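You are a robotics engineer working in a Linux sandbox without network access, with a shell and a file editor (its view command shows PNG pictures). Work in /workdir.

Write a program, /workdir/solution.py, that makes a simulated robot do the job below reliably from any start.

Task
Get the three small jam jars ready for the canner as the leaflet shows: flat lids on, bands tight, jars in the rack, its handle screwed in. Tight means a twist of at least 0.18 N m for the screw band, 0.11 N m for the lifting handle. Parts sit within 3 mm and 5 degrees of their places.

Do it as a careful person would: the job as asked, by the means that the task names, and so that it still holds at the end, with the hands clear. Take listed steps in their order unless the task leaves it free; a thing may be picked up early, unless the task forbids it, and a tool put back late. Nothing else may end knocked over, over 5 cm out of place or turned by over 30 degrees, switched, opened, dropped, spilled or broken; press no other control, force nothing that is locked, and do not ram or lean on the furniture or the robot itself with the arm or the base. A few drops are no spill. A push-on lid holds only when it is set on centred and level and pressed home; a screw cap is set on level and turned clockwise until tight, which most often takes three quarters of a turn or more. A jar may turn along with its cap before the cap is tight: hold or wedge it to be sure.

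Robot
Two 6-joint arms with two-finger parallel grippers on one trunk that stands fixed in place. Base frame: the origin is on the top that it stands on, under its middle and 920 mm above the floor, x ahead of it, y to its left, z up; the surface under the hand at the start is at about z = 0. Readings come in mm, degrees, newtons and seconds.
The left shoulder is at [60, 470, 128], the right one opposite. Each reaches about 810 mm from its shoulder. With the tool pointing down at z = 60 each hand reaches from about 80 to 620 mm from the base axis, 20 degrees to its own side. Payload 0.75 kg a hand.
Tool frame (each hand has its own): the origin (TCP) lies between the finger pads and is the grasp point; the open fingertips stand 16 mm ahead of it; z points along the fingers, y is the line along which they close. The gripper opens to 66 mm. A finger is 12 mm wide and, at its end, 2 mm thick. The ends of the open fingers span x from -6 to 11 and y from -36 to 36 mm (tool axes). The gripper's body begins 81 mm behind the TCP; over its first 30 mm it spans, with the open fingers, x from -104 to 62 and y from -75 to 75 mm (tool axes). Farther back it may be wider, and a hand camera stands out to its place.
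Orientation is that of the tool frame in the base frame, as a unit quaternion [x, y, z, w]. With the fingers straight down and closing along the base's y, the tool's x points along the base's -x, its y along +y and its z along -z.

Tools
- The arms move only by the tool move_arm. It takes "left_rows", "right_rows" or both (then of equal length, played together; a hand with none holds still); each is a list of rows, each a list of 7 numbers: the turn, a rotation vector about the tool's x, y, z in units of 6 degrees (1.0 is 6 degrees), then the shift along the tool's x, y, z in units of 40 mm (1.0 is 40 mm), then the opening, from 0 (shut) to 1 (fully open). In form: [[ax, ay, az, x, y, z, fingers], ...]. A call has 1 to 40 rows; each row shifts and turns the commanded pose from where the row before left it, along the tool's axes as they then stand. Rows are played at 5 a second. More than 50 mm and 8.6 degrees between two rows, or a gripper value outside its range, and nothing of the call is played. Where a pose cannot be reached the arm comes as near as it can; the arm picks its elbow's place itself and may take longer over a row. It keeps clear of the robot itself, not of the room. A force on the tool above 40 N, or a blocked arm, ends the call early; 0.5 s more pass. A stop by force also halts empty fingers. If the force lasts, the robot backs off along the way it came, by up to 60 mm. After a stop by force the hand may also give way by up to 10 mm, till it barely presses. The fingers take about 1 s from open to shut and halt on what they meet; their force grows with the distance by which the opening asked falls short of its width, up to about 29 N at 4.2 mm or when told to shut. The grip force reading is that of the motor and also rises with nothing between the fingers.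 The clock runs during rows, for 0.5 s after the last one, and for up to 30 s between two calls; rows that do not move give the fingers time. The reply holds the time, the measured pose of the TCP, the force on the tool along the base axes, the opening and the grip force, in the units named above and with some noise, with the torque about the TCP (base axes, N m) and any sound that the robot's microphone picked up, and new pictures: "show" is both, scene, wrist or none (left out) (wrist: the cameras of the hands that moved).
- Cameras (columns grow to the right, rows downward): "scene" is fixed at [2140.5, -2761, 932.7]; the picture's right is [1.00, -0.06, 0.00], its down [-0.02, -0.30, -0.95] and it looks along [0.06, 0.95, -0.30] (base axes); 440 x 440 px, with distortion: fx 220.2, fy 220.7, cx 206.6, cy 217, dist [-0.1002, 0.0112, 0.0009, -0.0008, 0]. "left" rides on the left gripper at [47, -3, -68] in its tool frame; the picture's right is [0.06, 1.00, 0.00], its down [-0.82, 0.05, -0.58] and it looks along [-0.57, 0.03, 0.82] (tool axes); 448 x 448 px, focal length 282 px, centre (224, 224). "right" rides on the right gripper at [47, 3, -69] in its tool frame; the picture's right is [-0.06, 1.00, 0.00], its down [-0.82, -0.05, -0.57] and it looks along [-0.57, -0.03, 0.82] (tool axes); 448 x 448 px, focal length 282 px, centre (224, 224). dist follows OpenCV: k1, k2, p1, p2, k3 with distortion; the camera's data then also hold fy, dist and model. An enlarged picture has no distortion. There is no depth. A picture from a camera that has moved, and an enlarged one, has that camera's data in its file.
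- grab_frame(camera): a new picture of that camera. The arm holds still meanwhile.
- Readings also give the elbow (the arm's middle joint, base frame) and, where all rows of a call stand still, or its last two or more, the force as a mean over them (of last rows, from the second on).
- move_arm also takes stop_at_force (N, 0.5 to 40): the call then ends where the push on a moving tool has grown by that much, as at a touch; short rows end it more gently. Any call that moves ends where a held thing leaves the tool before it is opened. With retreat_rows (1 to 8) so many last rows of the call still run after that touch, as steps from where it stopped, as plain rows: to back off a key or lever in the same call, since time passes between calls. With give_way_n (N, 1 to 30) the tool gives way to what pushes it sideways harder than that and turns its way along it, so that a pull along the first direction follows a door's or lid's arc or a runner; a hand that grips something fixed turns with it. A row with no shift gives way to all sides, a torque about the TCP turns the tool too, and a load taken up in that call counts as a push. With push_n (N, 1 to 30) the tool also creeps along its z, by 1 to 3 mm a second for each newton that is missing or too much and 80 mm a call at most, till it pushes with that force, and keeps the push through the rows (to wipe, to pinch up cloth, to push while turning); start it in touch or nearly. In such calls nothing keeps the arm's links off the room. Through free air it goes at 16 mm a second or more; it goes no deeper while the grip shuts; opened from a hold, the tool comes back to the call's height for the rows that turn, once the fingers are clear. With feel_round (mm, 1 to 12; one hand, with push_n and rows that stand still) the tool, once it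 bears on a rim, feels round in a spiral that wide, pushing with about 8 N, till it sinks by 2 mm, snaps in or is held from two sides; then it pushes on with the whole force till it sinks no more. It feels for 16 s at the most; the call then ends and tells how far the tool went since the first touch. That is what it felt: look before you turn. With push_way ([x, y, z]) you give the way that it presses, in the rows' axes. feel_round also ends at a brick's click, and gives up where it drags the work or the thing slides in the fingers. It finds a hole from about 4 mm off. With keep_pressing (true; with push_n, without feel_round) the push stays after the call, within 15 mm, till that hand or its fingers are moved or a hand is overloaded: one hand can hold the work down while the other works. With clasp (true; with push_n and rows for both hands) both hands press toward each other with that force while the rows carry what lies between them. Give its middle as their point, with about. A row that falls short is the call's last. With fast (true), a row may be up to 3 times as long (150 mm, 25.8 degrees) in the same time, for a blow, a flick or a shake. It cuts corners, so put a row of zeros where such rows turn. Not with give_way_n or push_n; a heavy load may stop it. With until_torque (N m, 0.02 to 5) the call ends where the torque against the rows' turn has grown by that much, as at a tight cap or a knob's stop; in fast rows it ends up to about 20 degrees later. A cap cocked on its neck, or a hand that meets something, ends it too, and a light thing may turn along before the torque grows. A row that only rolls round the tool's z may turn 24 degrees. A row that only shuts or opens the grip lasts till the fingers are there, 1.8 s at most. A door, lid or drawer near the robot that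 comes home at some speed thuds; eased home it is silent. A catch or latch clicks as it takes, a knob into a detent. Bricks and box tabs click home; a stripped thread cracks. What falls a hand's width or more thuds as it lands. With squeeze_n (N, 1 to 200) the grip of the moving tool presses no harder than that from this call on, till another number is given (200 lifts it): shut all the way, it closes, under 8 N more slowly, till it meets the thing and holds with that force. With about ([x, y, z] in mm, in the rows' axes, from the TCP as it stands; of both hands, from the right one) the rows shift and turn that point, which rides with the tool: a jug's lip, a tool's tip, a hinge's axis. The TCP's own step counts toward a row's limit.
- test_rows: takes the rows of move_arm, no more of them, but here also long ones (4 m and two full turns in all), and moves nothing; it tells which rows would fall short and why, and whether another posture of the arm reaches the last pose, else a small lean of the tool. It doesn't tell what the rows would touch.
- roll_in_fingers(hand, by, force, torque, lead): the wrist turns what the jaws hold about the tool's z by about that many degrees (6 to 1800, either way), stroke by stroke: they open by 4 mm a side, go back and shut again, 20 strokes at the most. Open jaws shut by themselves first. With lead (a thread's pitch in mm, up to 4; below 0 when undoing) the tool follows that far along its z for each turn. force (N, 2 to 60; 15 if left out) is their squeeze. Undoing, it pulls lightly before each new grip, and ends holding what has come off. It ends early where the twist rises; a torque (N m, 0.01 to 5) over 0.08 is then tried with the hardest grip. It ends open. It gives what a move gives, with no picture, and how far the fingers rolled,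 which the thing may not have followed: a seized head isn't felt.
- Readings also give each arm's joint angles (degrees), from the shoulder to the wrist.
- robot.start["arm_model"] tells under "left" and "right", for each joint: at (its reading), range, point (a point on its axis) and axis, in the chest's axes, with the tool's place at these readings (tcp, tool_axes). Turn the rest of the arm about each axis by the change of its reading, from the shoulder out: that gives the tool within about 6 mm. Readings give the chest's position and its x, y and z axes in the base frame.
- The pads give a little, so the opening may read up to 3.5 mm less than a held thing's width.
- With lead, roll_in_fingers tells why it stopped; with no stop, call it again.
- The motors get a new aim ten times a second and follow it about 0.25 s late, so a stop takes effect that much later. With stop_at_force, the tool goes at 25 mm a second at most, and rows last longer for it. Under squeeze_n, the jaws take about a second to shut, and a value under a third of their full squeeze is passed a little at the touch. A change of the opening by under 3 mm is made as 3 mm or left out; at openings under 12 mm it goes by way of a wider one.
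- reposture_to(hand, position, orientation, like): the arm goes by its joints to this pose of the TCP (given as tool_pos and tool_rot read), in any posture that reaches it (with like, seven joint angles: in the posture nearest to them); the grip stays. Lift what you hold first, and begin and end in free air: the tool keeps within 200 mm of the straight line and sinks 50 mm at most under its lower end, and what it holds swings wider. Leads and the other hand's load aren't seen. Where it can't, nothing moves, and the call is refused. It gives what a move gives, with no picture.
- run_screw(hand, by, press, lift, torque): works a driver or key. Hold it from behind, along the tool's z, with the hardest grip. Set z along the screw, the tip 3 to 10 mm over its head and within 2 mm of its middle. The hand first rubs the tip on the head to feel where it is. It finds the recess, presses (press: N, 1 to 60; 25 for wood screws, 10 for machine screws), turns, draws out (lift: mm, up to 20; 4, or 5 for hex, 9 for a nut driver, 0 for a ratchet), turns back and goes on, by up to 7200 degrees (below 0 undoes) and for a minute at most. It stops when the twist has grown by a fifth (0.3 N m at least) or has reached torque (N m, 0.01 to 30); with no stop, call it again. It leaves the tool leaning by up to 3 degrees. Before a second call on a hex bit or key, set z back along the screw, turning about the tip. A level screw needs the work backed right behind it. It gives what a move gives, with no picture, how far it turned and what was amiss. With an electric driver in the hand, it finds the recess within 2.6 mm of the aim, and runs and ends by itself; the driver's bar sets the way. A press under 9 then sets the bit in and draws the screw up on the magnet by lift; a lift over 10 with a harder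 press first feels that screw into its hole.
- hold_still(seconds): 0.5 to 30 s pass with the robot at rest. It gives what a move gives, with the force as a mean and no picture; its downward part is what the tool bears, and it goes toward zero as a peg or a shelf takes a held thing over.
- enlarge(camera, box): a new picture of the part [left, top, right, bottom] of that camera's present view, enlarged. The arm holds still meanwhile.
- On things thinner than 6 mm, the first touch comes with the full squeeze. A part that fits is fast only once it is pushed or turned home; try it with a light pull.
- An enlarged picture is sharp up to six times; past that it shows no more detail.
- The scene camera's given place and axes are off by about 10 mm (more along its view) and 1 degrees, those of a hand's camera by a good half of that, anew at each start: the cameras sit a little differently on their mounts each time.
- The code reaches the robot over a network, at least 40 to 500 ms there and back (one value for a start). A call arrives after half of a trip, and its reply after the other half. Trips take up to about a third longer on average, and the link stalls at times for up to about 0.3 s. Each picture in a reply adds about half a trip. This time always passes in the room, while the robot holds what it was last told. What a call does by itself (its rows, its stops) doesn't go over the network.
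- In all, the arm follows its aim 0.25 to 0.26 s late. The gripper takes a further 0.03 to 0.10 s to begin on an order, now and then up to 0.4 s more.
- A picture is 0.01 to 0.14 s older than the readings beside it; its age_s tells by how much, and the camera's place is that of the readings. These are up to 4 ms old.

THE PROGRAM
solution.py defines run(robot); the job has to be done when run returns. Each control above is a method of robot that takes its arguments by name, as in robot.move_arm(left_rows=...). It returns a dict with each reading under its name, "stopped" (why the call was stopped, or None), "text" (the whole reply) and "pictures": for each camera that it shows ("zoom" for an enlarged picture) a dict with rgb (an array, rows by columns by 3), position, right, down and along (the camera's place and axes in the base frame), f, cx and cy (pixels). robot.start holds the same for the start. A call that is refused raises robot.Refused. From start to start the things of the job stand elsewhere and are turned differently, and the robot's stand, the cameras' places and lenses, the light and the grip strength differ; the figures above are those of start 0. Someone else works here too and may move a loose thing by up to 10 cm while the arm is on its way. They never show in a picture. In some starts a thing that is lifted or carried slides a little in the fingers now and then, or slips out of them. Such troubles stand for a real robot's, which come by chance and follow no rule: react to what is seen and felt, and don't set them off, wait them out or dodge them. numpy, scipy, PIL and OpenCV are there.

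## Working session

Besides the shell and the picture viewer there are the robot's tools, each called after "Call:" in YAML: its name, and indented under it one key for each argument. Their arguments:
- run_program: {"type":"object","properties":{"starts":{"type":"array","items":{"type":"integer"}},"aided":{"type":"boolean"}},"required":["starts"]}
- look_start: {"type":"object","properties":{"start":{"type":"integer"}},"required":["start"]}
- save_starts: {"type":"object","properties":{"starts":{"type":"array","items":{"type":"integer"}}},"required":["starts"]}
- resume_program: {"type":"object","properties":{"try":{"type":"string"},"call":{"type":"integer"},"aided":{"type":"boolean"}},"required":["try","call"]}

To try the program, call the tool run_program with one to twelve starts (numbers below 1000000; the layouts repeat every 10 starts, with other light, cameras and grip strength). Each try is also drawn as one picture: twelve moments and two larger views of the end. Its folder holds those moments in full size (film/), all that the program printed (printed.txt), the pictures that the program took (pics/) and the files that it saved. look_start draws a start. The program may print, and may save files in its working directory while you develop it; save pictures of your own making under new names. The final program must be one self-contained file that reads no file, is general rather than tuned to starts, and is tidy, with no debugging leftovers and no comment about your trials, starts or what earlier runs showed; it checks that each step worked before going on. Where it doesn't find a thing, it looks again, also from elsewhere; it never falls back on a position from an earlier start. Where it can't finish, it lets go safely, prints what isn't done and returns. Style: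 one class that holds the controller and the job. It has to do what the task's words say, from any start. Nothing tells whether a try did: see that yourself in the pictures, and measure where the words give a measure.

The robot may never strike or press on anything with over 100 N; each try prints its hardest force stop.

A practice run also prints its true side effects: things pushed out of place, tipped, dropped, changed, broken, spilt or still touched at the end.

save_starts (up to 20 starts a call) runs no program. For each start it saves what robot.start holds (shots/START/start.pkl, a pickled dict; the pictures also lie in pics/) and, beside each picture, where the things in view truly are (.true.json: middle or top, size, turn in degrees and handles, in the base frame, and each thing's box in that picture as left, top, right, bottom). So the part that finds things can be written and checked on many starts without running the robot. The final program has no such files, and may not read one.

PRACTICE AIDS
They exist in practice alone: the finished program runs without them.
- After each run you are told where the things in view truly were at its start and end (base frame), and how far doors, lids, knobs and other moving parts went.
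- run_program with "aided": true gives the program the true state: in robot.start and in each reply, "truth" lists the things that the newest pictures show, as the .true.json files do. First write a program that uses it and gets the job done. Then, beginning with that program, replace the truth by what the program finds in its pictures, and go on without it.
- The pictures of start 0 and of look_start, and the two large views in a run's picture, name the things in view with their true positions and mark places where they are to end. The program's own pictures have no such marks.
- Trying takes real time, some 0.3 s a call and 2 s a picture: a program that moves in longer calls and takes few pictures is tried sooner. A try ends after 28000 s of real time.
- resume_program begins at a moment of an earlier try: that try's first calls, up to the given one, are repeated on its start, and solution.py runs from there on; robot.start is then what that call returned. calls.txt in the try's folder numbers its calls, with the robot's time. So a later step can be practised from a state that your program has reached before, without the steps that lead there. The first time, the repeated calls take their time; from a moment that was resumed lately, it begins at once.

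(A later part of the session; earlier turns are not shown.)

```bash
cd /workdir; cat src/c_cal.py src/d_fit.py
```

```text
# ---------------------------------------------------------------- cameras and self-calibration

MAP_CORNER, MAP_SIZE = np.array([-200.0, -620.0]), (780, 1240)    # the top, at 1 pixel a mm


def stated_camera(picture):
    axes = np.transpose([picture["right"], picture["down"], picture["along"]])
    return pose(Rotation.from_matrix(axes).as_matrix(), picture["position"])


def lens_of(picture):
    return np.array([[picture["f"], 0, picture["cx"] - 0.5], [0, picture["f"], picture["cy"] - 0.5], [0, 0, 1]])


def project(view, points):
    local = apply(inverse(view.camera), points) @ view.lens.T
    return local[..., :2] / np.maximum(local[..., 2:], 1e-3)


def rays(view, pixels):
    pixels = np.asarray(pixels, float)
    flat = np.concatenate([pixels, np.ones(pixels.shape[:-1] + (1,))], -1)
    return flat @ np.linalg.inv(view.lens).T @ view.camera[:3, :3].T


def on_plane(view, pixels, height):
    ray, eye = rays(view, pixels), view.camera[:3, 3]
    return eye + ray * (height - eye[2]) / ray[..., 2:]


def from_above(view, image, height, corner, size, scale=1.0):
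    """The image as a map of the level plane at that height: columns along x, rows along y."""
    to_camera = inverse(view.camera)[:3] @ np.array(
        [[scale, 0, corner[0]], [0, scale, corner[1]], [0, 0, height], [0, 0, 1]])
    flat = cv2.warpPerspective(image, view.lens @ to_camera, size,
                               flags=cv2.INTER_LINEAR | cv2.WARP_INVERSE_MAP)
    depth = (to_camera[2, 0] * np.arange(size[0]) + to_camera[2, 2]
             + to_camera[2, 1] * np.arange(size[1])[:, None])
    flat[depth <= 0] = 0
    return flat


def speckle_map(view):
    """The top's grain as this view shows it from above, and where that is usable."""
    grey = cv2.cvtColor(view.rgb, cv2.COLOR_RGB2GRAY).astype(np.float32)
    lit = cv2.GaussianBlur(grey, (0, 0), 2) > 0.3 * np.percentile(grey, 75)
    lit = cv2.erode(lit.astype(np.uint8), np.ones((7, 7)), borderValue=0)
    flat = from_above(view, np.log(grey + 10), 0, MAP_CORNER, MAP_SIZE)
    flat = cv2.GaussianBlur(flat, (0, 0), 0.8) - cv2.GaussianBlur(flat, (0, 0), 4)
    flat /= np.sqrt(cv2.GaussianBlur(flat * flat, (0, 0), 6)) + 0.01
    near = np.zeros(MAP_SIZE[::-1], np.uint8)
    eye = view.camera[:3, 3]
    cv2.circle(near, tuple(int(c) for c in eye[:2] - MAP_CORNER), int(1.25 * eye[2]), 1, -1)
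    usable = cv2.erode(from_above(view, lit, 0, MAP_CORNER, MAP_SIZE) & near, np.ones((21, 21)))
    return np.clip(128 + 45 * flat, 0, 255).astype(np.uint8), usable


def grain_matches(views, rough):
    """Pixel pairs that show the same spot of the top: by features if rough, else by tracking."""
    maps = [speckle_map(view) for view in views]
    if rough:
        sift = cv2.SIFT_create(2000)
        features = [sift.detectAndCompute(*flat) for flat in maps]
    matches = []
    for i, j in zip(*np.tril_indices(len(views), -1)):
        common = (maps[i][1] & maps[j][1])[::16, ::16]
        if common.sum() < (40 if rough else 15):
            continue
        if rough:
            a, b = feature_pairs(features[i], features[j])
        else:
            a = 16 * np.argwhere(common)[::1 + common.sum() // 120, ::-1].astype(np.float32)
            b, found, misfit = cv2.calcOpticalFlowPyrLK(maps[i][0], maps[j][0], a.copy(), None,
                                                        winSize=(23, 23), maxLevel=0)
            good = (found[:, 0] > 0) & (misfit[:, 0] < 26) & (np.linalg.norm(a - b, axis=1) < 2.5)
            a, b = a[good], b[good]
        if len(a) >= 10:
            matches.append((i, j, *(project(views[k], np.c_[p + MAP_CORNER, np.zeros(len(p))])
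                                    for k, p in ((i, a), (j, b)))))
    return matches


def feature_pairs(first, second):
    if min(len(first[0]), len(second[0])) < 15:
        return [], []
    pairs = np.array([first[0][best.queryIdx].pt + second[0][best.trainIdx].pt for best, other
                      in cv2.BFMatcher().knnMatch(first[1], second[1], k=2)
                      if best.distance < 0.8 * other.distance]).reshape(-1, 4)
    pairs = pairs[np.linalg.norm(pairs[:, :2] - pairs[:, 2:], axis=1) < 130]
    if len(pairs) < 15:
        return [], []
    mapping, agree = cv2.findHomography(pairs[:, :2], pairs[:, 2:], cv2.RANSAC, 1.5)
    if mapping is None or agree.sum() < 15:
        return [], []
    pairs = pairs[agree[:, 0] > 0]
    pairs = pairs[::1 + len(pairs) // 60]
    return pairs[:, :2], pairs[:, 2:]


def transfer(first, second, pixels):
    """Where spots of the top in the first view fall in the second, and the slope of that
    against a nudge of either camera."""
    spots = on_plane(first, pixels, 0)
    ray, sight = spots - first.camera[:3, 3], spots - second.camera[:3, 3]
    to_image = second.lens @ second.camera[:3, :3].T
    image = sight @ to_image.T
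    seen = image[:, :2] / image[:, 2:]
    by_spot = (to_image[:2] - seen[:, :, None] * to_image[2]) / image[:, 2, None, None]
    by_eye = by_spot.copy()
    by_eye[:, :, 2] -= np.einsum("nak,nk->na", by_spot, ray) / ray[:, 2:]
    return seen, np.concatenate([by_eye, np.cross(ray[:, None], by_eye),
                                 -by_spot, -np.cross(sight[:, None], by_spot)], 2)


def adjust(arms, views, matches, tolerances):
    """Fits both arms' errors, and a little slack for each view, to the matches.
    Returns for each view how many of its matches agree."""
    count, size = len(views), len(ERROR_SPREAD)
    spread = np.r_[ERROR_SPREAD, ERROR_SPREAD, np.tile([0.15] * 3 + [0.025 * DEG] * 3, count)]
    state = np.r_[arms["left"].errors, arms["right"].errors, np.zeros(6 * count)]
    for tolerance in tolerances:
        chain_rule = np.c_[np.zeros((6 * count, 2 * size)), np.eye(6 * count)]
        for k, view in enumerate(views):
            arm, first = arms[view.hand], size * HANDS.index(view.hand)
            tried = state[first:first + size] + np.vstack([np.zeros(size), 0.01 * np.diag(ERROR_SPREAD)])
            cameras = [true_tool(arm, view.joints, e) @ true_mount(arm, e) for e in tried]
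            chain_rule[6 * k:6 * k + 6, first:first + size] = np.transpose(
                [difference(camera, cameras[0]) for camera in cameras[1:]]) / (0.01 * ERROR_SPREAD)
            view.camera = nudged(cameras[0], state[2 * size + 6 * k:][:6])
        normal, pull, support = np.zeros((6 * count, 6 * count)), np.zeros(6 * count), np.zeros(count)
        for i, j, first_pixels, second_pixels in matches:
            seen, slope = transfer(views[i], views[j], first_pixels)
            miss = seen - second_pixels
            distance = np.linalg.norm(miss, axis=1)
            weighted = slope * (6 / (1 + (distance / tolerance) ** 2) ** 2)[:, None, None]
            both = np.r_[6 * i:6 * i + 6, 6 * j:6 * j + 6]
            normal[np.ix_(both, both)] += weighted.reshape(-1, 12).T @ slope.reshape(-1, 12)
            pull[both] += weighted.reshape(-1, 12).T @ miss.ravel()
            support[[i, j]] += np.sum(distance < 0.6)
        state -= np.linalg.solve(chain_rule.T @ normal @ chain_rule + np.diag(spread ** -2),
                                 chain_rule.T @ pull + state / spread ** 2)
    arms["left"].errors, arms["right"].errors = state[:size], state[size:2 * size]
    return support


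# ---------------------------------------------------------------- fitting parts to pictures

# A part's frame has its origin in the middle of its foot and z along its axis.
CUP_SPOTS = [48 * level(k * 120 * DEG) for k in range(3)]
RACK_FLOOR, CUP_RIM, BOSS_TOP, STUD_TOP = 8.0, 30.0, 24.0, 33.0
JAR_HEIGHT, JAM_LEVEL, BOARD_TOP, POST_TOP = 76.0, 68.0, 10.0, 24.0
# Edges as (x, y, z, radius, weight, side): a circle that is seen all round (side 0), only on
# the camera's side (1) or only on the far side (-1). Walls as (radius, low, high, weight).
SHAPES = {
    "jar": SimpleNamespace(
        edges=[(0, 0, JAM_LEVEL, 21.4, 1.5, 0), (0, 0, 0.8, 27.6, 0.7, 1), (0, 0, 73.5, 24.2, 0.4, -1)],
        walls=[(28, 4, 54, 1)], knob=0),
    "lid": SimpleNamespace(edges=[(0, 0, 3.8, 24.6, 1, 0), (0, 0, 4, 9.4, 1, 0)], walls=[], knob=0),
    "band": SimpleNamespace(
        edges=[(0, 0, 15, 19.9, 1.5, 0), (0, 0, 15, 26.9, 0.6, 0), (0, 0, 13.8, 28.4, 0.8, 0),
               (0, 0, 0, 28.4, 0.6, 1)], walls=[(28.4, 2, 12, 1)], knob=0),
    "handle": SimpleNamespace(edges=[(0, 0, 129, 10.8, 1.5, 0)], walls=[(5, 35, 95, 1.5), (15.5, 106, 122, 0.4)], knob=114),
    "rack": SimpleNamespace(
        edges=[(0, 0, 7.6, 84.7, 0.7, 0), (0, 0, BOSS_TOP, 9, 1, 0)]
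        + [(*spot[:2], CUP_RIM, radius, 1, 0) for spot in CUP_SPOTS for radius in (32, 34)]
        + [(*spot[:2], RACK_FLOOR, 29, 0.7, -1) for spot in CUP_SPOTS]
        + [(*(-58 / 48 * spot[:2]), 7.6, 9.1, 1, 0) for spot in CUP_SPOTS], walls=[], knob=0),
}


def outline(shape, frame, eye):
    """Points on a part's visible edges, with the edges' directions and weights."""
    eye = apply(inverse(frame), eye)
    points, tangents, weights = [], [], []
    for x, y, z, radius, weight, side in shape.edges:
        angles = np.linspace(0, 2 * np.pi, int(np.clip(2.4 * radius, 30, 90)), endpoint=False)
        outward = np.c_[np.cos(angles), np.sin(angles), 0 * angles]
        rim = [x, y, z] + radius * outward
        seen = side * np.sum((eye - rim) * outward, 1) >= 0
        seen &= side > 0 or eye[2] > z + 15
        points.append(rim[seen])
        tangents.append(np.cross(UP, outward[seen]))
        weights.append(np.full(seen.sum(), weight))
    for radius, low, high, weight in shape.walls:
        if np.hypot(*eye[:2]) < 1.3 * radius:
            continue
        heights = np.arange(low, high, 2.5)[:, None]
        for side in (-1, 1):
            angle = azimuth_of(eye) + side * np.arccos(radius / np.hypot(*eye[:2]))
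            edge = radius * level(angle) + heights * UP
            if shape.knob and radius < 10:
                sight = (edge - eye) / np.linalg.norm(edge - eye, axis=1)[:, None]
                edge = edge[np.linalg.norm(np.cross(shape.knob * UP - eye, sight), axis=1) > 19]
            points.append(edge)
            tangents.append(np.tile(UP, (len(edge), 1)))
            weights.append(np.full(len(edge), weight))
    return apply(frame, np.vstack(points)), np.vstack(tangents) @ frame[:3, :3].T, np.concatenate(weights)


def open_view(view):
    """Mask of the pixels that the hand's own fingers leave free."""
    free = np.ones(view.rgb.shape[:2], np.uint8)
    for side in (-1, 1):
        corners = [[x, side * (view.opening / 2 + y), z]
                   for z, width, thickness in ((17, 7, 4), (-40, 19, 31))
                   for x in (-width, width) for y in (-1, thickness)]
        pixels = np.clip(project(view, apply(view.tool, corners)), -2e4, 2e4)
        cv2.fillConvexPoly(free, cv2.convexHull(pixels.astype(np.int32)), 0)
    return free


def edge_profiles(view, shape, frame, reach):
    """For each outline point, how strong an edge lies at each distance across it (in steps of
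    about a pixel), and how far a nudge of the part moves the point that way."""
    if not hasattr(view, "free"):
        view.free = open_view(view)
        view.tones = np.log(view.rgb.astype(np.float32) + 25)
    points, tangents, weights = outline(shape, frame, view.camera[:3, 3])
    pixels = project(view, points)
    along = project(view, points + 0.01 * tangents) - pixels
    along /= np.linalg.norm(along, axis=1)[:, None] + 1e-12
    across = along[:, ::-1] * [1, -1]
    shown = cv2.remap(view.free, pixels[None].astype(np.float32), None, cv2.INTER_NEAREST)[0] > 0
    shown &= (points - view.camera[:3, 3]) @ view.camera[:3, 2] > 20
    if shown.sum() < 12:
        return None
    points, pixels, along, across = points[shown], pixels[shown], along[shown], across[shown]
    slope = np.stack([np.sum((project(view, points + 0.01 * axis) - pixels) * across, 1) / 0.01
                      for axis in np.eye(3)], 1)
    per_mm = np.median(np.linalg.norm(slope, axis=1))
    step = max(0.5, reach * per_mm / 30)
    tones = cv2.GaussianBlur(view.tones, (0, 0), max(0.6, 0.7 * step))
    spots = pixels[:, None] + step * np.arange(-31, 32)[:, None] * across[:, None]
    strip = sum(cv2.remap(tones, (spots + k * max(1, 0.5 * per_mm) * along[:, None]).astype(np.float32),
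                          None, cv2.INTER_LINEAR, borderMode=cv2.BORDER_REPLICATE) for k in range(-2, 3)) / 5
    change = np.linalg.norm(strip[:, 2:] - strip[:, :-2], axis=2) / min(step, 1)
    ridge = change - 0.8 * cv2.blur(change, (9, 1))
    strength = np.maximum(ridge, 0) / (np.maximum(ridge, 0) + 0.06)
    return SimpleNamespace(strength=strength, points=points, slope=slope / step, weights=weights[shown],
                           share=weights[shown].sum() / weights.sum())


def fit_part(views, shape, guess, shift_spread, turn_spread, pivot=0.0, axes=np.eye(3)):
    """Fits a part's edges to the views. The spreads say how far it may be from the guess, along
    and about the given axes, at the height pivot. Returns its frame and a score of 0 to 1."""
    spread = np.zeros((6, 6))
    spread[:3, :3], spread[3:, 3:] = axes * shift_spread, axes * turn_spread
    middle = pose(np.eye(3), pivot * UP)
    state, score, frame = np.zeros(6), 0.0, guess
    reach = 2.2 * max(shift_spread) + 25 * max(turn_spread) + 2
    draws = np.random.default_rng(0).normal(size=(2500, 6))
    for stage, reach in enumerate([reach, max(reach / 3, 2.5), 2.0, 1.5]):
        profiles = [p for p in (edge_profiles(view, shape, frame, reach) for view in views) if p]
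        if not profiles:
            return guess, 0.0
        strength, points, slope, weights = (np.concatenate([getattr(p, name) for p in profiles])
                                            for name in ("strength", "points", "slope", "weights"))
        slope = np.c_[slope, np.cross(points - apply(frame, pivot * UP), slope)] @ spread
        search = EdgeSearch(strength, slope, weights, state)
        starts = np.zeros((1, 6))
        if stage < 2:
            scatter = np.linalg.inv(np.eye(6) + slope.T @ slope / len(slope) / 8 ** 2)
            starts = search.best_of(np.vstack([starts, draws @ np.linalg.cholesky(scatter).T]), 5)
        score, step = max((search.climb(start) for start in starts), key=lambda result: result[0])
        state = state + step
        frame = nudged(guess @ middle, spread @ state) @ inverse(middle)
    return frame, score * min(1, 2 * max(p.share for p in profiles))


class EdgeSearch:
    def __init__(self, strength, slope, weights, state):
        self.strength, self.slope, self.state = strength, slope, state
        self.weights = weights / weights.sum()

    def value(self, steps, blur):
        table = cv2.GaussianBlur(self.strength, (0, 1), blur, sigmaY=1e-3)
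        table[:, [0, -1]] = table.mean()
        spots = np.clip(np.rint(steps @ self.slope.T + 30), 0, 60).astype(int)
        return (table[np.arange(len(table)), spots] @ self.weights
                - 0.003 * np.sum((steps + self.state) ** 2, 1))

    def best_of(self, steps, count):
        return steps[np.argsort(-self.value(steps, 1.5))[:count]]

    def climb(self, step):
        offsets = np.arange(-30, 31)
        for width in (3, 2.5, 2, 2, 1.5, 1.5, 1.2, 1.2, 1.2, 1.2):
            miss = offsets - (self.slope @ step)[:, None]
            near = self.strength ** 2 * np.exp(-0.5 * (miss / width) ** 2)
            total = near.sum(1) + 0.05 * width
            trust = 150 * self.weights * near.sum(1) / total / width ** 2
            pull = 150 * self.weights * np.sum(near * miss, 1) / total / width ** 2
            step = step + np.linalg.solve(self.slope.T * trust @ self.slope + np.eye(6),
                                          1.3 * self.slope.T @ pull - step - self.state)
        return self.value(step[None], 0.6)[0], step
```

```bash
cd /workdir; cat src/e_find.py src/m_ctl.py; cat ex/dev.py
```

```text
# ---------------------------------------------------------------- finding parts

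WORK_AREA = np.array([[-70.0, -540.0], [460.0, 540.0]])
CELL = 1.5
# The circles by which a part is spotted: their radii, their height over its foot, and the
# heights at which its foot may lie.
RINGS = {"jar": ((21.4, 24.5), 69, (0, 5, 10)), "lid": ((9.4, 24.6), 3.8, (0, 10, 24)),
         "band": ((19.9, 28), 14.5, (0, 5, 10)), "handle": ((15,), 118, (10,)), "cup": ((33,), 30, (0,))}


def prepare(view):
    """Adds the mask of usable pixels, the log tones and how jam-coloured each pixel is."""
    if not hasattr(view, "free"):
        view.free = open_view(view)
        view.tones = np.log(view.rgb.astype(np.float32) + 25)
        red, green, blue = cv2.split(cv2.GaussianBlur(np.log(view.rgb.astype(np.float32) + 6), (0, 0), 1))
        purple = red + blue - 2 * green
        view.jam = purple - np.median(purple[view.free > 0])


def ring_kernels(radii):
    span = int(max(radii) / CELL) + 3
    y, x = CELL * np.mgrid[-span:span + 1, -span:span + 1]
    rings = [np.exp(-0.5 * ((np.hypot(x, y) - radius) / 1.1) ** 2) for radius in radii]
    weight = sum(ring / ring.sum() for ring in rings) / len(rings)
    return [(weight * wave(2 * np.arctan2(y, x))).astype(np.float32) for wave in (np.cos, np.sin)]


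def sight_weight(view, height, corner, size):
    """How well a view shows each cell of a level plane."""
    eye = view.camera[:3, 3]
    x, y = (corner[k] + CELL * np.arange(size[k], dtype=np.float32) - eye[k] for k in (0, 1))
    drop = max(eye[2] - height, 1)
    steepness = drop ** 2 / (drop ** 2 + x ** 2 + y[:, None] ** 2)
    return (steepness ** 2 * from_above(view, view.free, height, corner, size, CELL)).astype(np.float32)


def ring_map(views, radii, height, corner, size):
    """For each cell, how well the views agree on circles round it at that height."""
    total, seen = 0.0, 0.15
    kernels = ring_kernels(radii)
    for view in views:
        weight = sight_weight(view, height, corner, size)
        flat = cv2.GaussianBlur(from_above(view, view.tones, height, corner, size, CELL), (0, 0), 0.7)
        dx, dy = (cv2.Sobel(flat, -1, *order) / 8 for order in ((1, 0), (0, 1)))
        xx, yy, xy = (cv2.transform(a * b, np.ones((1, 3))) for a, b in ((dx, dx), (dy, dy), (dx, dy)))
        scale = cv2.erode(weight, np.ones((5, 5))) / (xx + yy + 0.02 ** 2)
        total = total + sum(cv2.filter2D(field * scale, -1, kernel)
                            for field, kernel in zip((xx - yy, 2 * xy), kernels))
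        seen = seen + cv2.blur(weight, (25, 25))
    return total / seen


def jam_map(views, height, corner, size):
    """For each cell, how well the views agree on jam colour there at that height."""
    total, seen = 0.0, 0.1
    for view in views:
        weight = sight_weight(view, height, corner, size) ** 0.5
        total = total + weight * np.clip(from_above(view, view.jam, height, corner, size, CELL) / 0.25 - 0.3, 0, 1)
        seen = seen + weight
    return total / seen


def peaks(score, floor, corner, spacing=40.0):
    """The map's summits above the floor as (value, x, y), best first."""
    score, found = score.copy(), []
    while score.max() > floor and len(found) < 12:
        row, column = np.unravel_index(score.argmax(), score.shape)
        found.append((score[row, column], *(corner + CELL * np.array([column, row]))))
        cv2.circle(score, (int(column), int(row)), int(spacing / CELL), 0, -1)
    return found
# ---------------------------------------------------------------- controller and job

# How far a joint rests behind its command by friction, and how far gravity pulls it off.
FRICTION_LAG = np.array([0.2, 0.85, 0.45, 0.1, 0.22, 0.25]) * DEG
GRAVITY_LAG = np.array([0, 0.5, 0, 0, 0, 0]) * DEG
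# Reach, azimuth inwards, height, lean, roll and side tilt (degrees) of the first look round.
SURVEY = [(200, 5, 330, -8, 0, 0), (190, 45, 330, -8, 0, 0), (190, 90, 330, -8, 0, 0),
          (300, 78, 300, 0, 0, 0), (320, 55, 250, 5, -15, 14), (340, 35, 310, -14, -50, 0),
          (310, 35, 250, 0, 60, -12), (300, 45, 290, 15, 150, 0), (270, 55, 300, 0, 70, 0)]


class Setback(Exception):
    """A step did not go as planned."""


class Canner:
    def __init__(self, robot):
        self.robot = robot
        self.reply = robot.start
        self.arms = {hand: new_arm(robot.start, hand) for hand in HANDS}
        for hand, arm in self.arms.items():
            arm.opening, arm.lag = 1.0, np.zeros((2, 6))
            self.read(hand)
            arm.command = arm.joints.copy()

    # ------------------------------------------------------------ moving

    def call(self, control, **arguments):
        reply = getattr(self.robot, control)(**arguments)
        if "left_tool_pos" in reply:
            self.reply = reply
            for hand in HANDS:
                self.read(hand)
        return reply

    def read(self, hand):
        arm = self.arms[hand]
        joints = np.array(self.reply[hand + "_joint angles"])[JOINTS] * DEG
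        read = pose(chain(arm, joints)[0][:3, :3], self.reply[hand + "_tool_pos"])
        finer = joints_for(arm, read, joints, as_read=True)
        arm.joints = joints if finer is None else finer

    def tool(self, hand):
        return true_tool(self.arms[hand], self.arms[hand].joints)

    def play(self, commands, opening=None, **options):
        """Plays lists of joint commands, one list for each hand that moves."""
        rows = {}
        for hand, path in commands.items():
            arm = self.arms[hand]
            if opening is not None:
                arm.opening = float(np.clip(opening / FULL_OPENING, 0, 1))
            frames = [chain(arm, joints)[0] for joints in [arm.command, *path]]
            steps = [inverse(a) @ b for a, b in zip(frames, frames[1:])]
            rows[hand] = [[*(turn_vector(step[:3, :3]) / (6 * DEG)).tolist(),
                           *(step[:3, 3] / 40).tolist(), arm.opening] for step in steps]
        count = max(map(len, rows.values()))
        for hand in rows:
            rows[hand] += [[0] * 6 + [self.arms[hand].opening]] * (count - len(rows[hand]))
        for first in range(0, count, 40):
            reply = self.call("move_arm", **{hand + "_rows": rows[hand][first:first + 40]
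                                             for hand in rows}, **options)
            if reply["stopped"]:
                break
        for hand, path in commands.items():
            arm = self.arms[hand]
            arm.command = arm.joints.copy() if reply["stopped"] else path[-1]
        return reply

    def anchor(self, hand, joints):
        """Goes to a posture by absolute command, so that the commanded pose is known."""
        arm = self.arms[hand]
        frame = chain(arm, joints)[0]
        self.call("reposture_to", hand=hand, position=frame[:3, 3].tolist(),
                  orientation=Rotation.from_matrix(frame[:3, :3]).as_quat().tolist(),
                  like=np.insert(joints / DEG, 2, 0).tolist())
        arm.command = joints

    def sweep(self, hand, goal, pace=1.0):
        """Joint commands from the present command to the goal, easing in and out."""
        arm = self.arms[hand]
        count = 2
        while True:
            share = (1 - np.cos(np.linspace(0, np.pi, count + 1))) / 2
            path = arm.command + share[:, None] * (goal - arm.command)
            frames = [chain(arm, joints)[0] for joints in path]
            steps = np.array([difference(b, a) for a, b in zip(frames, frames[1:])])
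            excess = max(np.linalg.norm(steps[:, :3], axis=1).max() / 46,
                         np.linalg.norm(steps[:, 3:], axis=1).max() / (8.2 * DEG)) / pace
            if excess <= 1:
                return list(path[1:])
            count = int(np.ceil(count * excess))

    def posture(self, hand, target, roll=0.0):
        """Joint readings for a true tool pose with the elbow up, or None."""
        arm = self.arms[hand]
        waist = azimuth_of(target[:3, 3] - arm.shoulder) * arm.axes[0, 2]
        guess = np.array([waist, 0, 85 * DEG, 0, 90 * DEG, 0])
        ahead = chain(arm, guess)[0]
        twist = ahead[:3, :3].T @ turn(turn_between(target[:3, 2], ahead[:3, 2])) @ target[:3, 0]
        guess[5] = azimuth_of(twist) * np.sign(chain(arm, guess)[2][5] @ ahead[:3, 2])
        return joints_for(arm, target, guess)

    def lead(self, hand, path):
        """Commands that make the joints follow a path in spite of friction and gravity."""
        arm = self.arms[hand]
        commands, before = [], arm.joints
        ahead = arm.command - arm.joints + GRAVITY_LAG * -gravity_levers(arm, arm.joints)
        for joints in path:
            moving = np.abs(joints - before) > 0.02 * DEG
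            wanted = np.where(joints > before, FRICTION_LAG + arm.lag[0], arm.lag[1] - FRICTION_LAG)
            ahead = np.where(moving, wanted, ahead)
            before = np.where(moving, joints, before)
            commands.append(joints + ahead + GRAVITY_LAG * gravity_levers(arm, joints))
        return commands

    def follow(self, hand, frames, rest=1, **options):
        """Takes the true tool through these poses, one a row."""
        arm = self.arms[hand]
        path = [arm.joints]
        for frame in frames:
            path.append(joints_for(arm, frame, path[-1]))
            if path[-1] is None:
                raise Setback("a pose is out of reach")
        commands = self.lead(hand, path[1:])
        reply = self.play({hand: commands + commands[-1:] * rest}, **options)
        if not reply["stopped"] and not options.keys() & {"stop_at_force", "push_n"}:
            moved = arm.joints - path[0]
            miss = np.clip(path[-1] - arm.joints, -0.4 * DEG, 0.4 * DEG)
            for way, sign in enumerate((1, -1)):
                asked = sign * (path[-1] - path[-2]) > 0.02 * DEG
                arm.lag[way] += np.where(asked & (sign * moved > -0.02 * DEG), 0.5 * miss, 0)
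            arm.lag = np.clip(arm.lag, -0.8 * DEG, 0.8 * DEG)
        return reply

    def glide(self, hand, target, step=12.0, **options):
        """A straight move that slows down towards its end."""
        start = self.tool(hand)
        change = difference(target, start)
        count = int(np.ceil(1.5 * max(np.linalg.norm(change[:3]) / step,
                                      np.linalg.norm(change[3:]) / (5 * DEG), 0.5)))
        shares = np.sin(np.linspace(0, np.pi / 2, count + 1)[1:])
        return self.follow(hand, [nudged(start, change * share) for share in shares], **options)

    def settle(self, hand, target, tolerance=0.6, point=(0, 0, 0)):
        """Corrects until the given point of the tool rests at its place in the target pose."""
        for _ in range(7):
            tool = self.tool(hand)
            miss = np.linalg.norm((apply(tool, point) - apply(target, point)) * [1, 1, 0.5])
            if miss < tolerance and angle_between(tool[:3, 2], target[:3, 2]) < 0.8 * DEG:
                break
            self.glide(hand, target)
        return miss

    def grip(self, hand, opening, rows=4, **options):
        arm = self.arms[hand]
        self.play({hand: [arm.command] * rows}, opening=opening, **options)
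        return self.reply[hand + "_opening"]

    # ------------------------------------------------------------ looking

    def look(self, hand, point=None, radius=0.0):
        """A new view from the hand; enlarged round a point if one is given."""
        if point is None:
            return self.view_of(hand, self.call("grab_frame", camera=hand)["pictures"][hand])
        arm = self.arms[hand]
        whole = SimpleNamespace(camera=self.tool(hand) @ true_mount(arm), lens=arm.lens)
        spots = project(whole, point + radius * np.vstack([np.eye(3), -np.eye(3)]) @ whole.camera[:3, :3].T)
        half = np.clip(np.ptp(spots, axis=0).max() / 2, 40, arm.frame_size / 2)
        middle = np.clip(spots.mean(0), half, arm.frame_size - half)
        box = np.r_[middle - half, middle + half].astype(int).tolist()
        return self.view_of(hand, self.call("enlarge", camera=hand, box=box)["pictures"]["zoom"])


    def view_of(self, hand, picture):
        arm = self.arms[hand]
        joints = joints_for(arm, stated_camera(picture) @ inverse(arm.mount), arm.joints, as_read=True)
        joints = arm.joints if joints is None else joints
        tool = true_tool(arm, joints)
        return SimpleNamespace(hand=hand, rgb=np.ascontiguousarray(picture["rgb"], np.uint8), lens=lens_of(picture),
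                               joints=joints, tool=tool, camera=tool @ true_mount(arm),
                               opening=self.reply[hand + "_opening"])

    def outlook(self, hand, reach, azimuth, height, lean=0, roll=0, side=0):
        """A tool pose given from the hand's shoulder, mirrored for the left hand."""
        mirror = DEG if hand == "right" else -DEG
        place = self.arms[hand].shoulder * [1, 1, 0] + reach * level(azimuth * mirror) + height * UP
        rotation = pointing(azimuth * mirror, lean * DEG) @ turn([side * mirror, 0, 0])
        return pose(rotation @ turn([0, 0, roll * mirror]), place)

    def survey(self):
        views = []
        for hand in HANDS:
            self.anchor(hand, self.posture(hand, self.outlook(hand, *SURVEY[0])))
        for entry in SURVEY:
            goals = {hand: self.posture(hand, self.outlook(hand, *entry)) for hand in HANDS}
            reply = self.play({hand: self.sweep(hand, goal) + [goal] * 2 for hand, goal in goals.items()},
                              show="wrist")
            views += [self.view_of(hand, reply["pictures"][hand]) for hand in HANDS]
        return views

    def calibrate(self, views):
        adjust(self.arms, views, grain_matches(views, rough=True), [200, 60, 20, 6, 2, 1, 0.6])
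        return adjust(self.arms, views, grain_matches(views, rough=False), [1, 0.6, 0.4, 0.4])


# ======== dev harness
import pickle, time
np.set_printoptions(precision=2,suppress=True,linewidth=170)
class Logged:
    def __init__(s,robot):
        s.r=robot; s.start=robot.start; s.Refused=robot.Refused; s.log=[]; s.owner=None; s.tag=None; s.truth=[]
        s.rec('start',{},robot.start)
    def rec(s,name,args,r):
        d={k:v for k,v in r.items() if k!='pictures'}
        d['pics']={k:{a:(b if a!='rgb' else cv2.imencode('.png',np.ascontiguousarray(b[...,::-1]))[1].tobytes()) for a,b in v.items()} for k,v in r.get('pictures',{}).items() if k!='scene'}
        d.update(call=name,args=args,n=len(s.log),tag=s.tag)
        if s.owner is not None and hasattr(s.owner,'arms'):
            d['before']={h:a.command.copy() for h,a in s.owner.arms.items() if hasattr(a,'command')}; d['errors']={h:a.errors.copy() for h,a in s.owner.arms.items()}
        if r.get('truth'): s.truth=r['truth']
        s.log.append(d)
    def __getattr__(s,name):
        def f(**a):
            r=getattr(s.r,name)(**a); s.rec(name,a,r)
            if r.get('stopped') and 'stop_at_force' not in a and 'until_torque' not in a: print('   [%d] %s STOPPED'%(len(s.log)-1,name),r['stopped'][:170])
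            return r
        return f
    def save(s): pickle.dump(s.log,open('log.pkl','wb'))
    def things(s,name):
        out=[]
        for d in s.log:
            ts=[t for t in d.get('truth',[]) if t['name']==name]
            out=ts+[o for o in out if all(np.linalg.norm(np.subtract(o['centre'],t['centre']))>25 for t in ts)]
        return out
def harness(robot,body,cls=None):
    R=Logged(robot); c=(cls or Canner)(R); R.owner=c
    try: body(c,R)
    finally: R.save()
def resume(robot,path,n,body):
    L=pickle.load(open('/workdir/runs/'+path+'/log.pkl','rb')); st=dict(L[0])
    st['pictures']={k:dict(p,rgb=cv2.imdecode(np.frombuffer(p['rgb'],np.uint8),1)[...,::-1]) for k,p in L[0]['pics'].items()}
    now=robot.start; R=Logged(robot); R.log=L[:n+1]; R.start=st; c=Canner(R); R.owner=c
    c.reply=now if 'left_tool_pos' in now else [d for d in R.log if 'left_tool_pos' in d][-1]
    for h,a in c.arms.items():
        a.errors=L[n+1]['errors'][h]; a.command=L[n+1]['before'][h]; c.read(h)
        rows=[d['args'][h+'_rows'] for d in R.log if h+'_rows' in d['args']]; a.opening=rows[-1][-1][-1]
    try: body(c,R)
    finally: R.save()
```

```bash
cd /workdir; cat ex/h.py; for f in x4 x10 x11 x12 x13 x9; do echo "--- $f"; cat ex/$f.py; done
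```

```text
class X:
    def __init__(s,c,R): s.c=c; s.R=R
    def near(s,n,p): return min(s.R.things(n),key=lambda t:np.linalg.norm(np.subtract(t['centre'][:2],p[:2])))
    def goto(s,h,T,**k):
        g=s.c.posture(h,T); assert g is not None,'unreachable'
        return s.c.play({h:s.c.sweep(h,g)+[g]},**k)
    def home(s,h): s.goto(h,s.c.outlook(h,230,50,300))
    def az(s,h,P): return azimuth_of(P-s.c.arms[h].shoulder)
    def lookat(s,h,P,d,el,rad,daz=0):
        az=s.az(h,P)+daz*DEG; Rr=pointing(az,(90-el-15)*DEG)
        eye=P-d*(level(az)*np.cos(el*DEG)-UP*np.sin(el*DEG))
        s.goto(h,pose(Rr,eye-Rr@s.c.arms[h].mount[:3,3])); return s.c.look(h,P,rad)
    def locate(s,h,kind,name,p,z,piv,rad,d=230):
        t=s.near(name,p); G=pose(turn([0,0,(t['yaw']+90)*DEG]),[*t['centre'][:2],z]); P=apply(G,piv*UP)
        vs=[s.lookat(h,P,d,80,rad),s.lookat(h,P,d+20,60,rad,15)]
        F,sc=fit_part(vs,SHAPES[kind],G,[5,5,1],[.003,.003,.03 if kind=='rack' else 0],piv); print(kind,F[:3,3],F[:3,3]-G[:3,3],round(sc,2)); return F
    def state(s,h,txt=''):
        r=s.c.reply; T=s.c.tool(h); a=s.c.arms[h]
        print('[%d] %s'%(len(s.R.log)-1,txt),T[:3,3],'ax',T[:2,2]/DEG,'F',r[h+'_ft_force'],'M',r[h+'_moment'],'op',r[h+'_opening'],r[h+'_grip_force'],'roll %.1f lag %.1f'%(a.joints[5]/DEG,(a.command-a.joints)[5]/DEG))
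    def truth(s,h,P,names=('rack','jar','lid','band','handle'),r=30):
        s.c.look(h)
        print('     truth',[(t['name'].split()[-1],t['centre'],t['yaw'],t['tilt']) for t in s.R.truth if t['name'].split()[-1] in names and (np.linalg.norm(np.subtract(t['centre'][:2],P[:2]))<r or t['name']=='canning rack')])
    def pick(s,h,kind,F,gz,piv,rad,roll=0,lean=0,up=90):
        c=s.c; P=apply(F,gz*UP); T=pose(pointing(s.az(h,P),lean*DEG,roll*DEG),P)
        s.goto(h,shifted(T,(up+20)*UP),opening=66); c.glide(h,shifted(T,45*UP)); m=c.settle(h,shifted(T,45*UP)); c.glide(h,T,8)
        print('  settle %.2f'%m,'after descent',c.tool(h)[:3,3]-P); c.settle(h,T,1); c.grip(h,0,6); s.state(h,'gripped')
        held=inverse(c.tool(h))@F; c.glide(h,shifted(T,up*UP)); s.state(h,'lifted')
        return s.inhand(h,kind,held,gz,piv,rad)
    def inhand(s,h,kind,held,gz,piv,rad):
        c=s.c; v=c.look(h); G=v.tool@held
        F,sc=fit_part([v],SHAPES[kind],G,[2,1,2],[.02,.08,0],gz if gz<piv else piv,v.tool[:3,:3]); new=inverse(v.tool)@F
        print('  in hand',apply(new,piv*UP),new[:2,2]/DEG,'was',apply(held,piv*UP),held[:2,2]/DEG,round(sc,2)); return new
    def over(s,h,held,P,roll=0,lean=0):
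        T=pose(pointing(s.az(h,P),lean*DEG,roll*DEG),[0,0,0]); T=pose(turn(turn_between((T@held)[:3,2],UP)),[0,0,0])@T
        return shifted(T,P-(T@held)[:3,3])
    def place(s,h,held,P,hover,roll=0,lean=0,up=60,past=1.0):
        c=s.c; T=s.over(h,held,P,roll,lean); s.goto(h,shifted(T,up*UP)); c.glide(h,shifted(T,hover*UP)); n=len(s.R.log)
        m=c.settle(h,shifted(T,hover*UP),.5,held[:3,3]); print('  settle %.2f in %d'%(m,len(s.R.log)-n)); s.state(h,'hover')
        c.glide(h,shifted(T,-past*UP),3); s.state(h,'down'); print('  foot off',apply(c.tool(h),held[:3,3])-P); return T
--- x4
def body(c,R):
    x=X(c,R); c.calibrate(c.survey()); x.home('left'); x.home('right'); h='right'
    rack=x.locate(h,'rack','canning rack',[150,0],0,20,95,260)
    cups=[apply(rack,p+RACK_FLOOR*UP) for p in CUP_SPOTS]; print(cups); cup=max(cups,key=lambda p:p[0]+p[1])
    jar=x.locate(h,'jar','small jam jar',[327,-220],0,60,55,200)
    held=x.pick(h,'jar',jar,50,68,50,up=110); T=x.place(h,held,cup,28,up=100)
    c.grip(h,66); c.glide(h,shifted(T,100*UP)); x.truth(h,cup); x.home(h); h='left'
    jar=x.locate(h,'jar','small jam jar',cup,8,60,55,200); print('jar-cup',jar[:3,3]-cup)
    lid=x.locate(h,'lid','flat lid',[256,160],24,3,40,190)
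    held=x.pick(h,'lid',lid,14,3,40); T=x.place(h,held,apply(jar,76*UP),6,past=0)
    c.grip(h,66); c.glide(h,shifted(T,70*UP)); x.truth(h,cup)
    band=x.locate(h,'band','screw band',[103,284],10,15,45,190)
    held=x.pick(h,'band',band,18,15,45); T=x.place(h,held,apply(jar,67*UP),16,past=0); x.truth(h,cup)
    pickle.dump(dict(errors={k:a.errors for k,a in c.arms.items()},jar=jar,rack=rack,held=held,command={k:a.command for k,a in c.arms.items()},n=len(R.log)-1),open('state.pkl','wb'))
    for k in range(5):
        r=c.call('roll_in_fingers',hand=h,by=120,force=25,torque=0.25,lead=3); x.state(h,'rolled'); print('    ',r['stopped'],[l for l in r['text'].split('\n') if not l.startswith(('left_','right_','chest','time'))]); x.truth(h,cup)
def run(robot): harness(robot,body)
--- x10
def body(c,R):
    x=X(c,R); h='right'; a=c.arms[h]
    c.play({'left':c.sweep('left',joints_for(c.arms['left'],shifted(c.tool('left'),150*UP),c.arms['left'].joints))},opening=66); x.home('left')
    def tr(): return [(t['name'].split()[-1],t['centre'],t['yaw'],t['tilt']) for t in R.truth if t['name'] in('lifting handle','canning rack')]
    def rep(t):
        r=c.reply; T=c.tool(h); print(t,T[:3,3].round(1),'F',np.round(r[h+'_ft_force']),'Mz',r[h+'_moment'][2],'q6 %.0f'%(a.joints[5]/DEG),r[h+'_opening'],*tr())
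    def down():
        T,P,A=chain(a,a.joints); lev=np.cross(A,T[:3,3]-P)[:,2]; return -lev/(lev@lev)
    rack=x.locate(h,'rack','canning rack',[150,0],0,20,95,260)
    t=x.near('lifting handle',[145,-188]); G=pose(np.eye(3),[141,-189,10]); P=apply(G,90*UP)
    vs=[x.lookat(h,P,220,60,70),x.lookat(h,P,220,50,70,40),x.lookat(h,P,220,50,70,-25)]
    F,sc=fit_part(vs,SHAPES['handle'],G,[4,4,1],[.03,.03,0],30); print('handle',F[:3,3],F[:2,2]/DEG,sc,tr())
    T=pose(pointing(x.az(h,P),0,-60*DEG),apply(F,116*UP)); x.goto(h,shifted(T,70*UP),opening=50); c.glide(h,shifted(T,35*UP)); c.settle(h,shifted(T,35*UP)); c.glide(h,T,8); c.settle(h,T); c.look(h); c.grip(h,0); rep('gripped')
    held=inverse(c.tool(h))@F; c.glide(h,shifted(T,100*UP)); c.look(h); c.look(h,apply(c.tool(h)@held,30*UP),40); rep('lifted')
    S=apply(rack,BOSS_TOP*UP); T=x.over(h,held,S,-100); x.goto(h,shifted(T,80*UP)); c.glide(h,shifted(T,16*UP)); print(c.settle(h,shifted(T,16*UP),.4,held[:3,3])); rep('hover'); print(S,apply(c.tool(h),held[:3,3]),held[:3,2])
    c.look(h); c.look(h,S+12*UP,25); x.lookat('left',S+12*UP,230,45,30,-25); x.home('left')
    c.glide(h,shifted(T,4*UP),2); rep('down'); c.glide(h,shifted(T,-1*UP),2); rep('down'); c.look(h,S+12*UP,25)
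    c.grip(h,50); c.call('hold_still',seconds=2); rep('released'); c.look(h)
    T=c.tool(h); c.grip(h,0); rep('again')
    for s in range(5):
        for k in range(4):
            q=a.command; e=-np.eye(6)[5]*DEG*50+down()*.5; r=c.play({h:[q+e*(i+1)/12 for i in range(12)]},until_torque=.15); rep(' turn')
            if r['stopped']: print(r['stopped']); break
        if r['stopped']: break
        T=c.tool(h); c.grip(h,50); T=swung(T,T[:3,3],200*DEG*UP); q=a.command+np.eye(6)[5]*200*DEG; c.play({h:c.sweep(h,q)}); c.settle(h,T); c.grip(h,0); a.command=a.command+down()*2
    for k in range(8):
        q=a.command; e=-np.eye(6)[5]*DEG*1; c.play({h:[q+e]*3}); rep('  tw')
        if c.reply[h+'_moment'][2]>.4: break
    c.grip(h,50); c.look(h)
def run(robot): resume(robot,'012_start0',190,body)
--- x11
def body(c,R):
    x=X(c,R); h='right'; a=c.arms[h]; cw=np.eye(6)[5]*DEG*np.sign(a.axes[5]@a.tool[:3,2])
    def tr(): return [(t['centre'][2],t['yaw'],t['tilt']) for t in R.truth if t['name'] in('lifting handle','canning rack')]
    def rep(t):
        r=c.reply; T=c.tool(h); print(t,T[:3,3].round(1),'F',np.round(r[h+'_ft_force']),'Mz',r[h+'_moment'][2],'q6 %.0f'%(a.joints[5]/DEG),r[h+'_opening'],*tr())
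    def down():
        T,P,A=chain(a,a.joints); lev=np.cross(A,T[:3,3]-P)[:,2]; return -lev/(lev@lev)
    rep('start')
    for s in range(8):
        for k in range(2):
            q=a.command; e=cw*100+down()*.6; r=c.play({h:[q+e*(i+1)/25 for i in range(25)]},until_torque=.12); rep(' turn')
            if r['stopped']: print(r['stopped']); break
        if r['stopped']: break
        T=c.tool(h); c.grip(h,50); T=swung(T,T[:3,3],200*DEG*UP); q=a.command-cw*200; c.play({h:c.sweep(h,q)}); c.settle(h,T); c.grip(h,0); a.command=a.command+down()*2
    for p in (0,4,4):
      a.command=a.command+down()*p if 0 else a.command; q=a.command+down()*p; c.play({h:[q]*2})
      for k in range(4):
        q=a.command; c.play({h:[q+cw*.7]*3}); rep('  tw %d'%p)
        if c.reply[h+'_moment'][2]>.4: break
    c.grip(h,50); c.look(h)
def run(robot): resume(robot,'016_start0',240,body)
--- x12
def body(c,R):
    x=X(c,R); h='right'; a=c.arms[h]; cw=np.eye(6)[5]*DEG*np.sign(a.axes[5]@a.tool[:3,2])
    def tr(): return [t['yaw'] for t in R.truth if t['name'] in('lifting handle','canning rack')]
    def rep(t):
        r=c.reply; print(t,'F%.0f'%r[h+'_ft_force'][2],'Mz',r[h+'_moment'][2],'lag %.1f'%((a.command-a.joints)[5]/DEG),'q6 %.0f'%(a.joints[5]/DEG),r[h+'_opening'],*tr(),[l for l in r['text'].split('\n') if not l.startswith(('left','right','chest','time','truth'))])
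    def down():
        T,P,A=chain(a,a.joints); lev=np.cross(A,T[:3,3]-P)[:,2]; return -lev/(lev@lev)
    q=a.command+down()*3; c.play({h:[q]*2})
    for k in range(22):
        q=a.command; c.play({h:[q+cw*2,q+cw*4,q+cw*4]}); rep('')
    c.grip(h,50); c.look(h)
def run(robot): resume(robot,'017_start0',331,body)
--- x13
def body(c,R):
    for h in HANDS:
        a=c.arms[h]; T=c.outlook(h,480,35,230); c.anchor(h,posture_for(a,T))
    base={h:c.arms[h].command.copy() for h in HANDS}; amp=np.array([.5,1.5,1,.6,.6,.6])*DEG
    seq=list(np.arange(1,16)*.1)+list(1.5-np.arange(1,31)*.1)+list(-1.5+np.arange(1,11)*.3)
    for s in seq:
        c.play({h:[base[h]+amp*s]*2 for h in HANDS})
def run(robot): harness(robot,body)
--- x9
def body(c,R):
    x=X(c,R); h='left'; a=c.arms[h]; g='right'; b=c.arms[g]
    def tr(): return [(t['name'].split()[-1],t['centre'],t['yaw'],t['tilt']) for t in R.truth if np.linalg.norm(np.subtract(t['centre'][:2],(178,24)))<25 and t['name'] not in('flat lid',)]
    def rep(t):
        r=c.reply; T=c.tool(h); print(t,T[:3,3].round(1),'F',np.round(r[h+'_ft_force']),'Mz',r[h+'_moment'][2],r[g+'_moment'][2],'lag %.1f'%((a.command-a.joints)/DEG)[5],'q6 %.1f'%(a.joints[5]/DEG),*[u[2] for u in tr()],[l for l in r['text'].split('\n') if 'sound' in l or 'hear' in l])
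    def twist(d):
        q=a.command; e=-np.eye(6)[5]*DEG; c.play({h:[q+e*d*min(1,(i+1)/2) for i in range(4)]}); rep('  tw')
    T0=c.tool(h); c.grip(h,66); T0=pose(pointing(x.az(h,T0[:3,3]),0,-40*DEG),[175.3,21.5,93]); c.glide(h,T0); c.settle(h,T0); c.grip(h,0); rep('gripped')
    T=shifted(T0,115*UP); c.glide(h,T); c.settle(h,T); rep('lifted'); c.look(h); print(tr())
    P=c.tool(h)[:3,3]-60*UP; G=pose(pointing(120*DEG,90*DEG),P); pre=G@pose(np.eye(3),[0,0,-70])
    q=joints_for(b,pre,posture_for(b,pre)); print(q/DEG)
    c.play({g:c.sweep(g,b.command+[25*DEG*-1*np.sign(b.axes[0,2])*1,0,0,0,0,0])})
    far=G@pose(np.eye(3),[60,0,-110]); qf=joints_for(b,far,q); c.anchor(g,qf); print('anchored',(b.joints-qf)/DEG)
    c.glide(g,pre); print(c.settle(g,pre)); c.look(g); c.glide(g,G,8); print(c.settle(g,G,1)); c.look(g); c.grip(g,0); rep('held'); print(c.reply[g+'_opening'],tr()); c.look(g)
    for k in range(14): twist(2)
    for k in range(3): twist(8)
    twist(-2); c.look(g); print(tr())
    c.grip(g,66); c.glide(g,pre); rep('free'); c.look(g); print(tr())
def run(robot): resume(robot,'010_start0',156,body)
```

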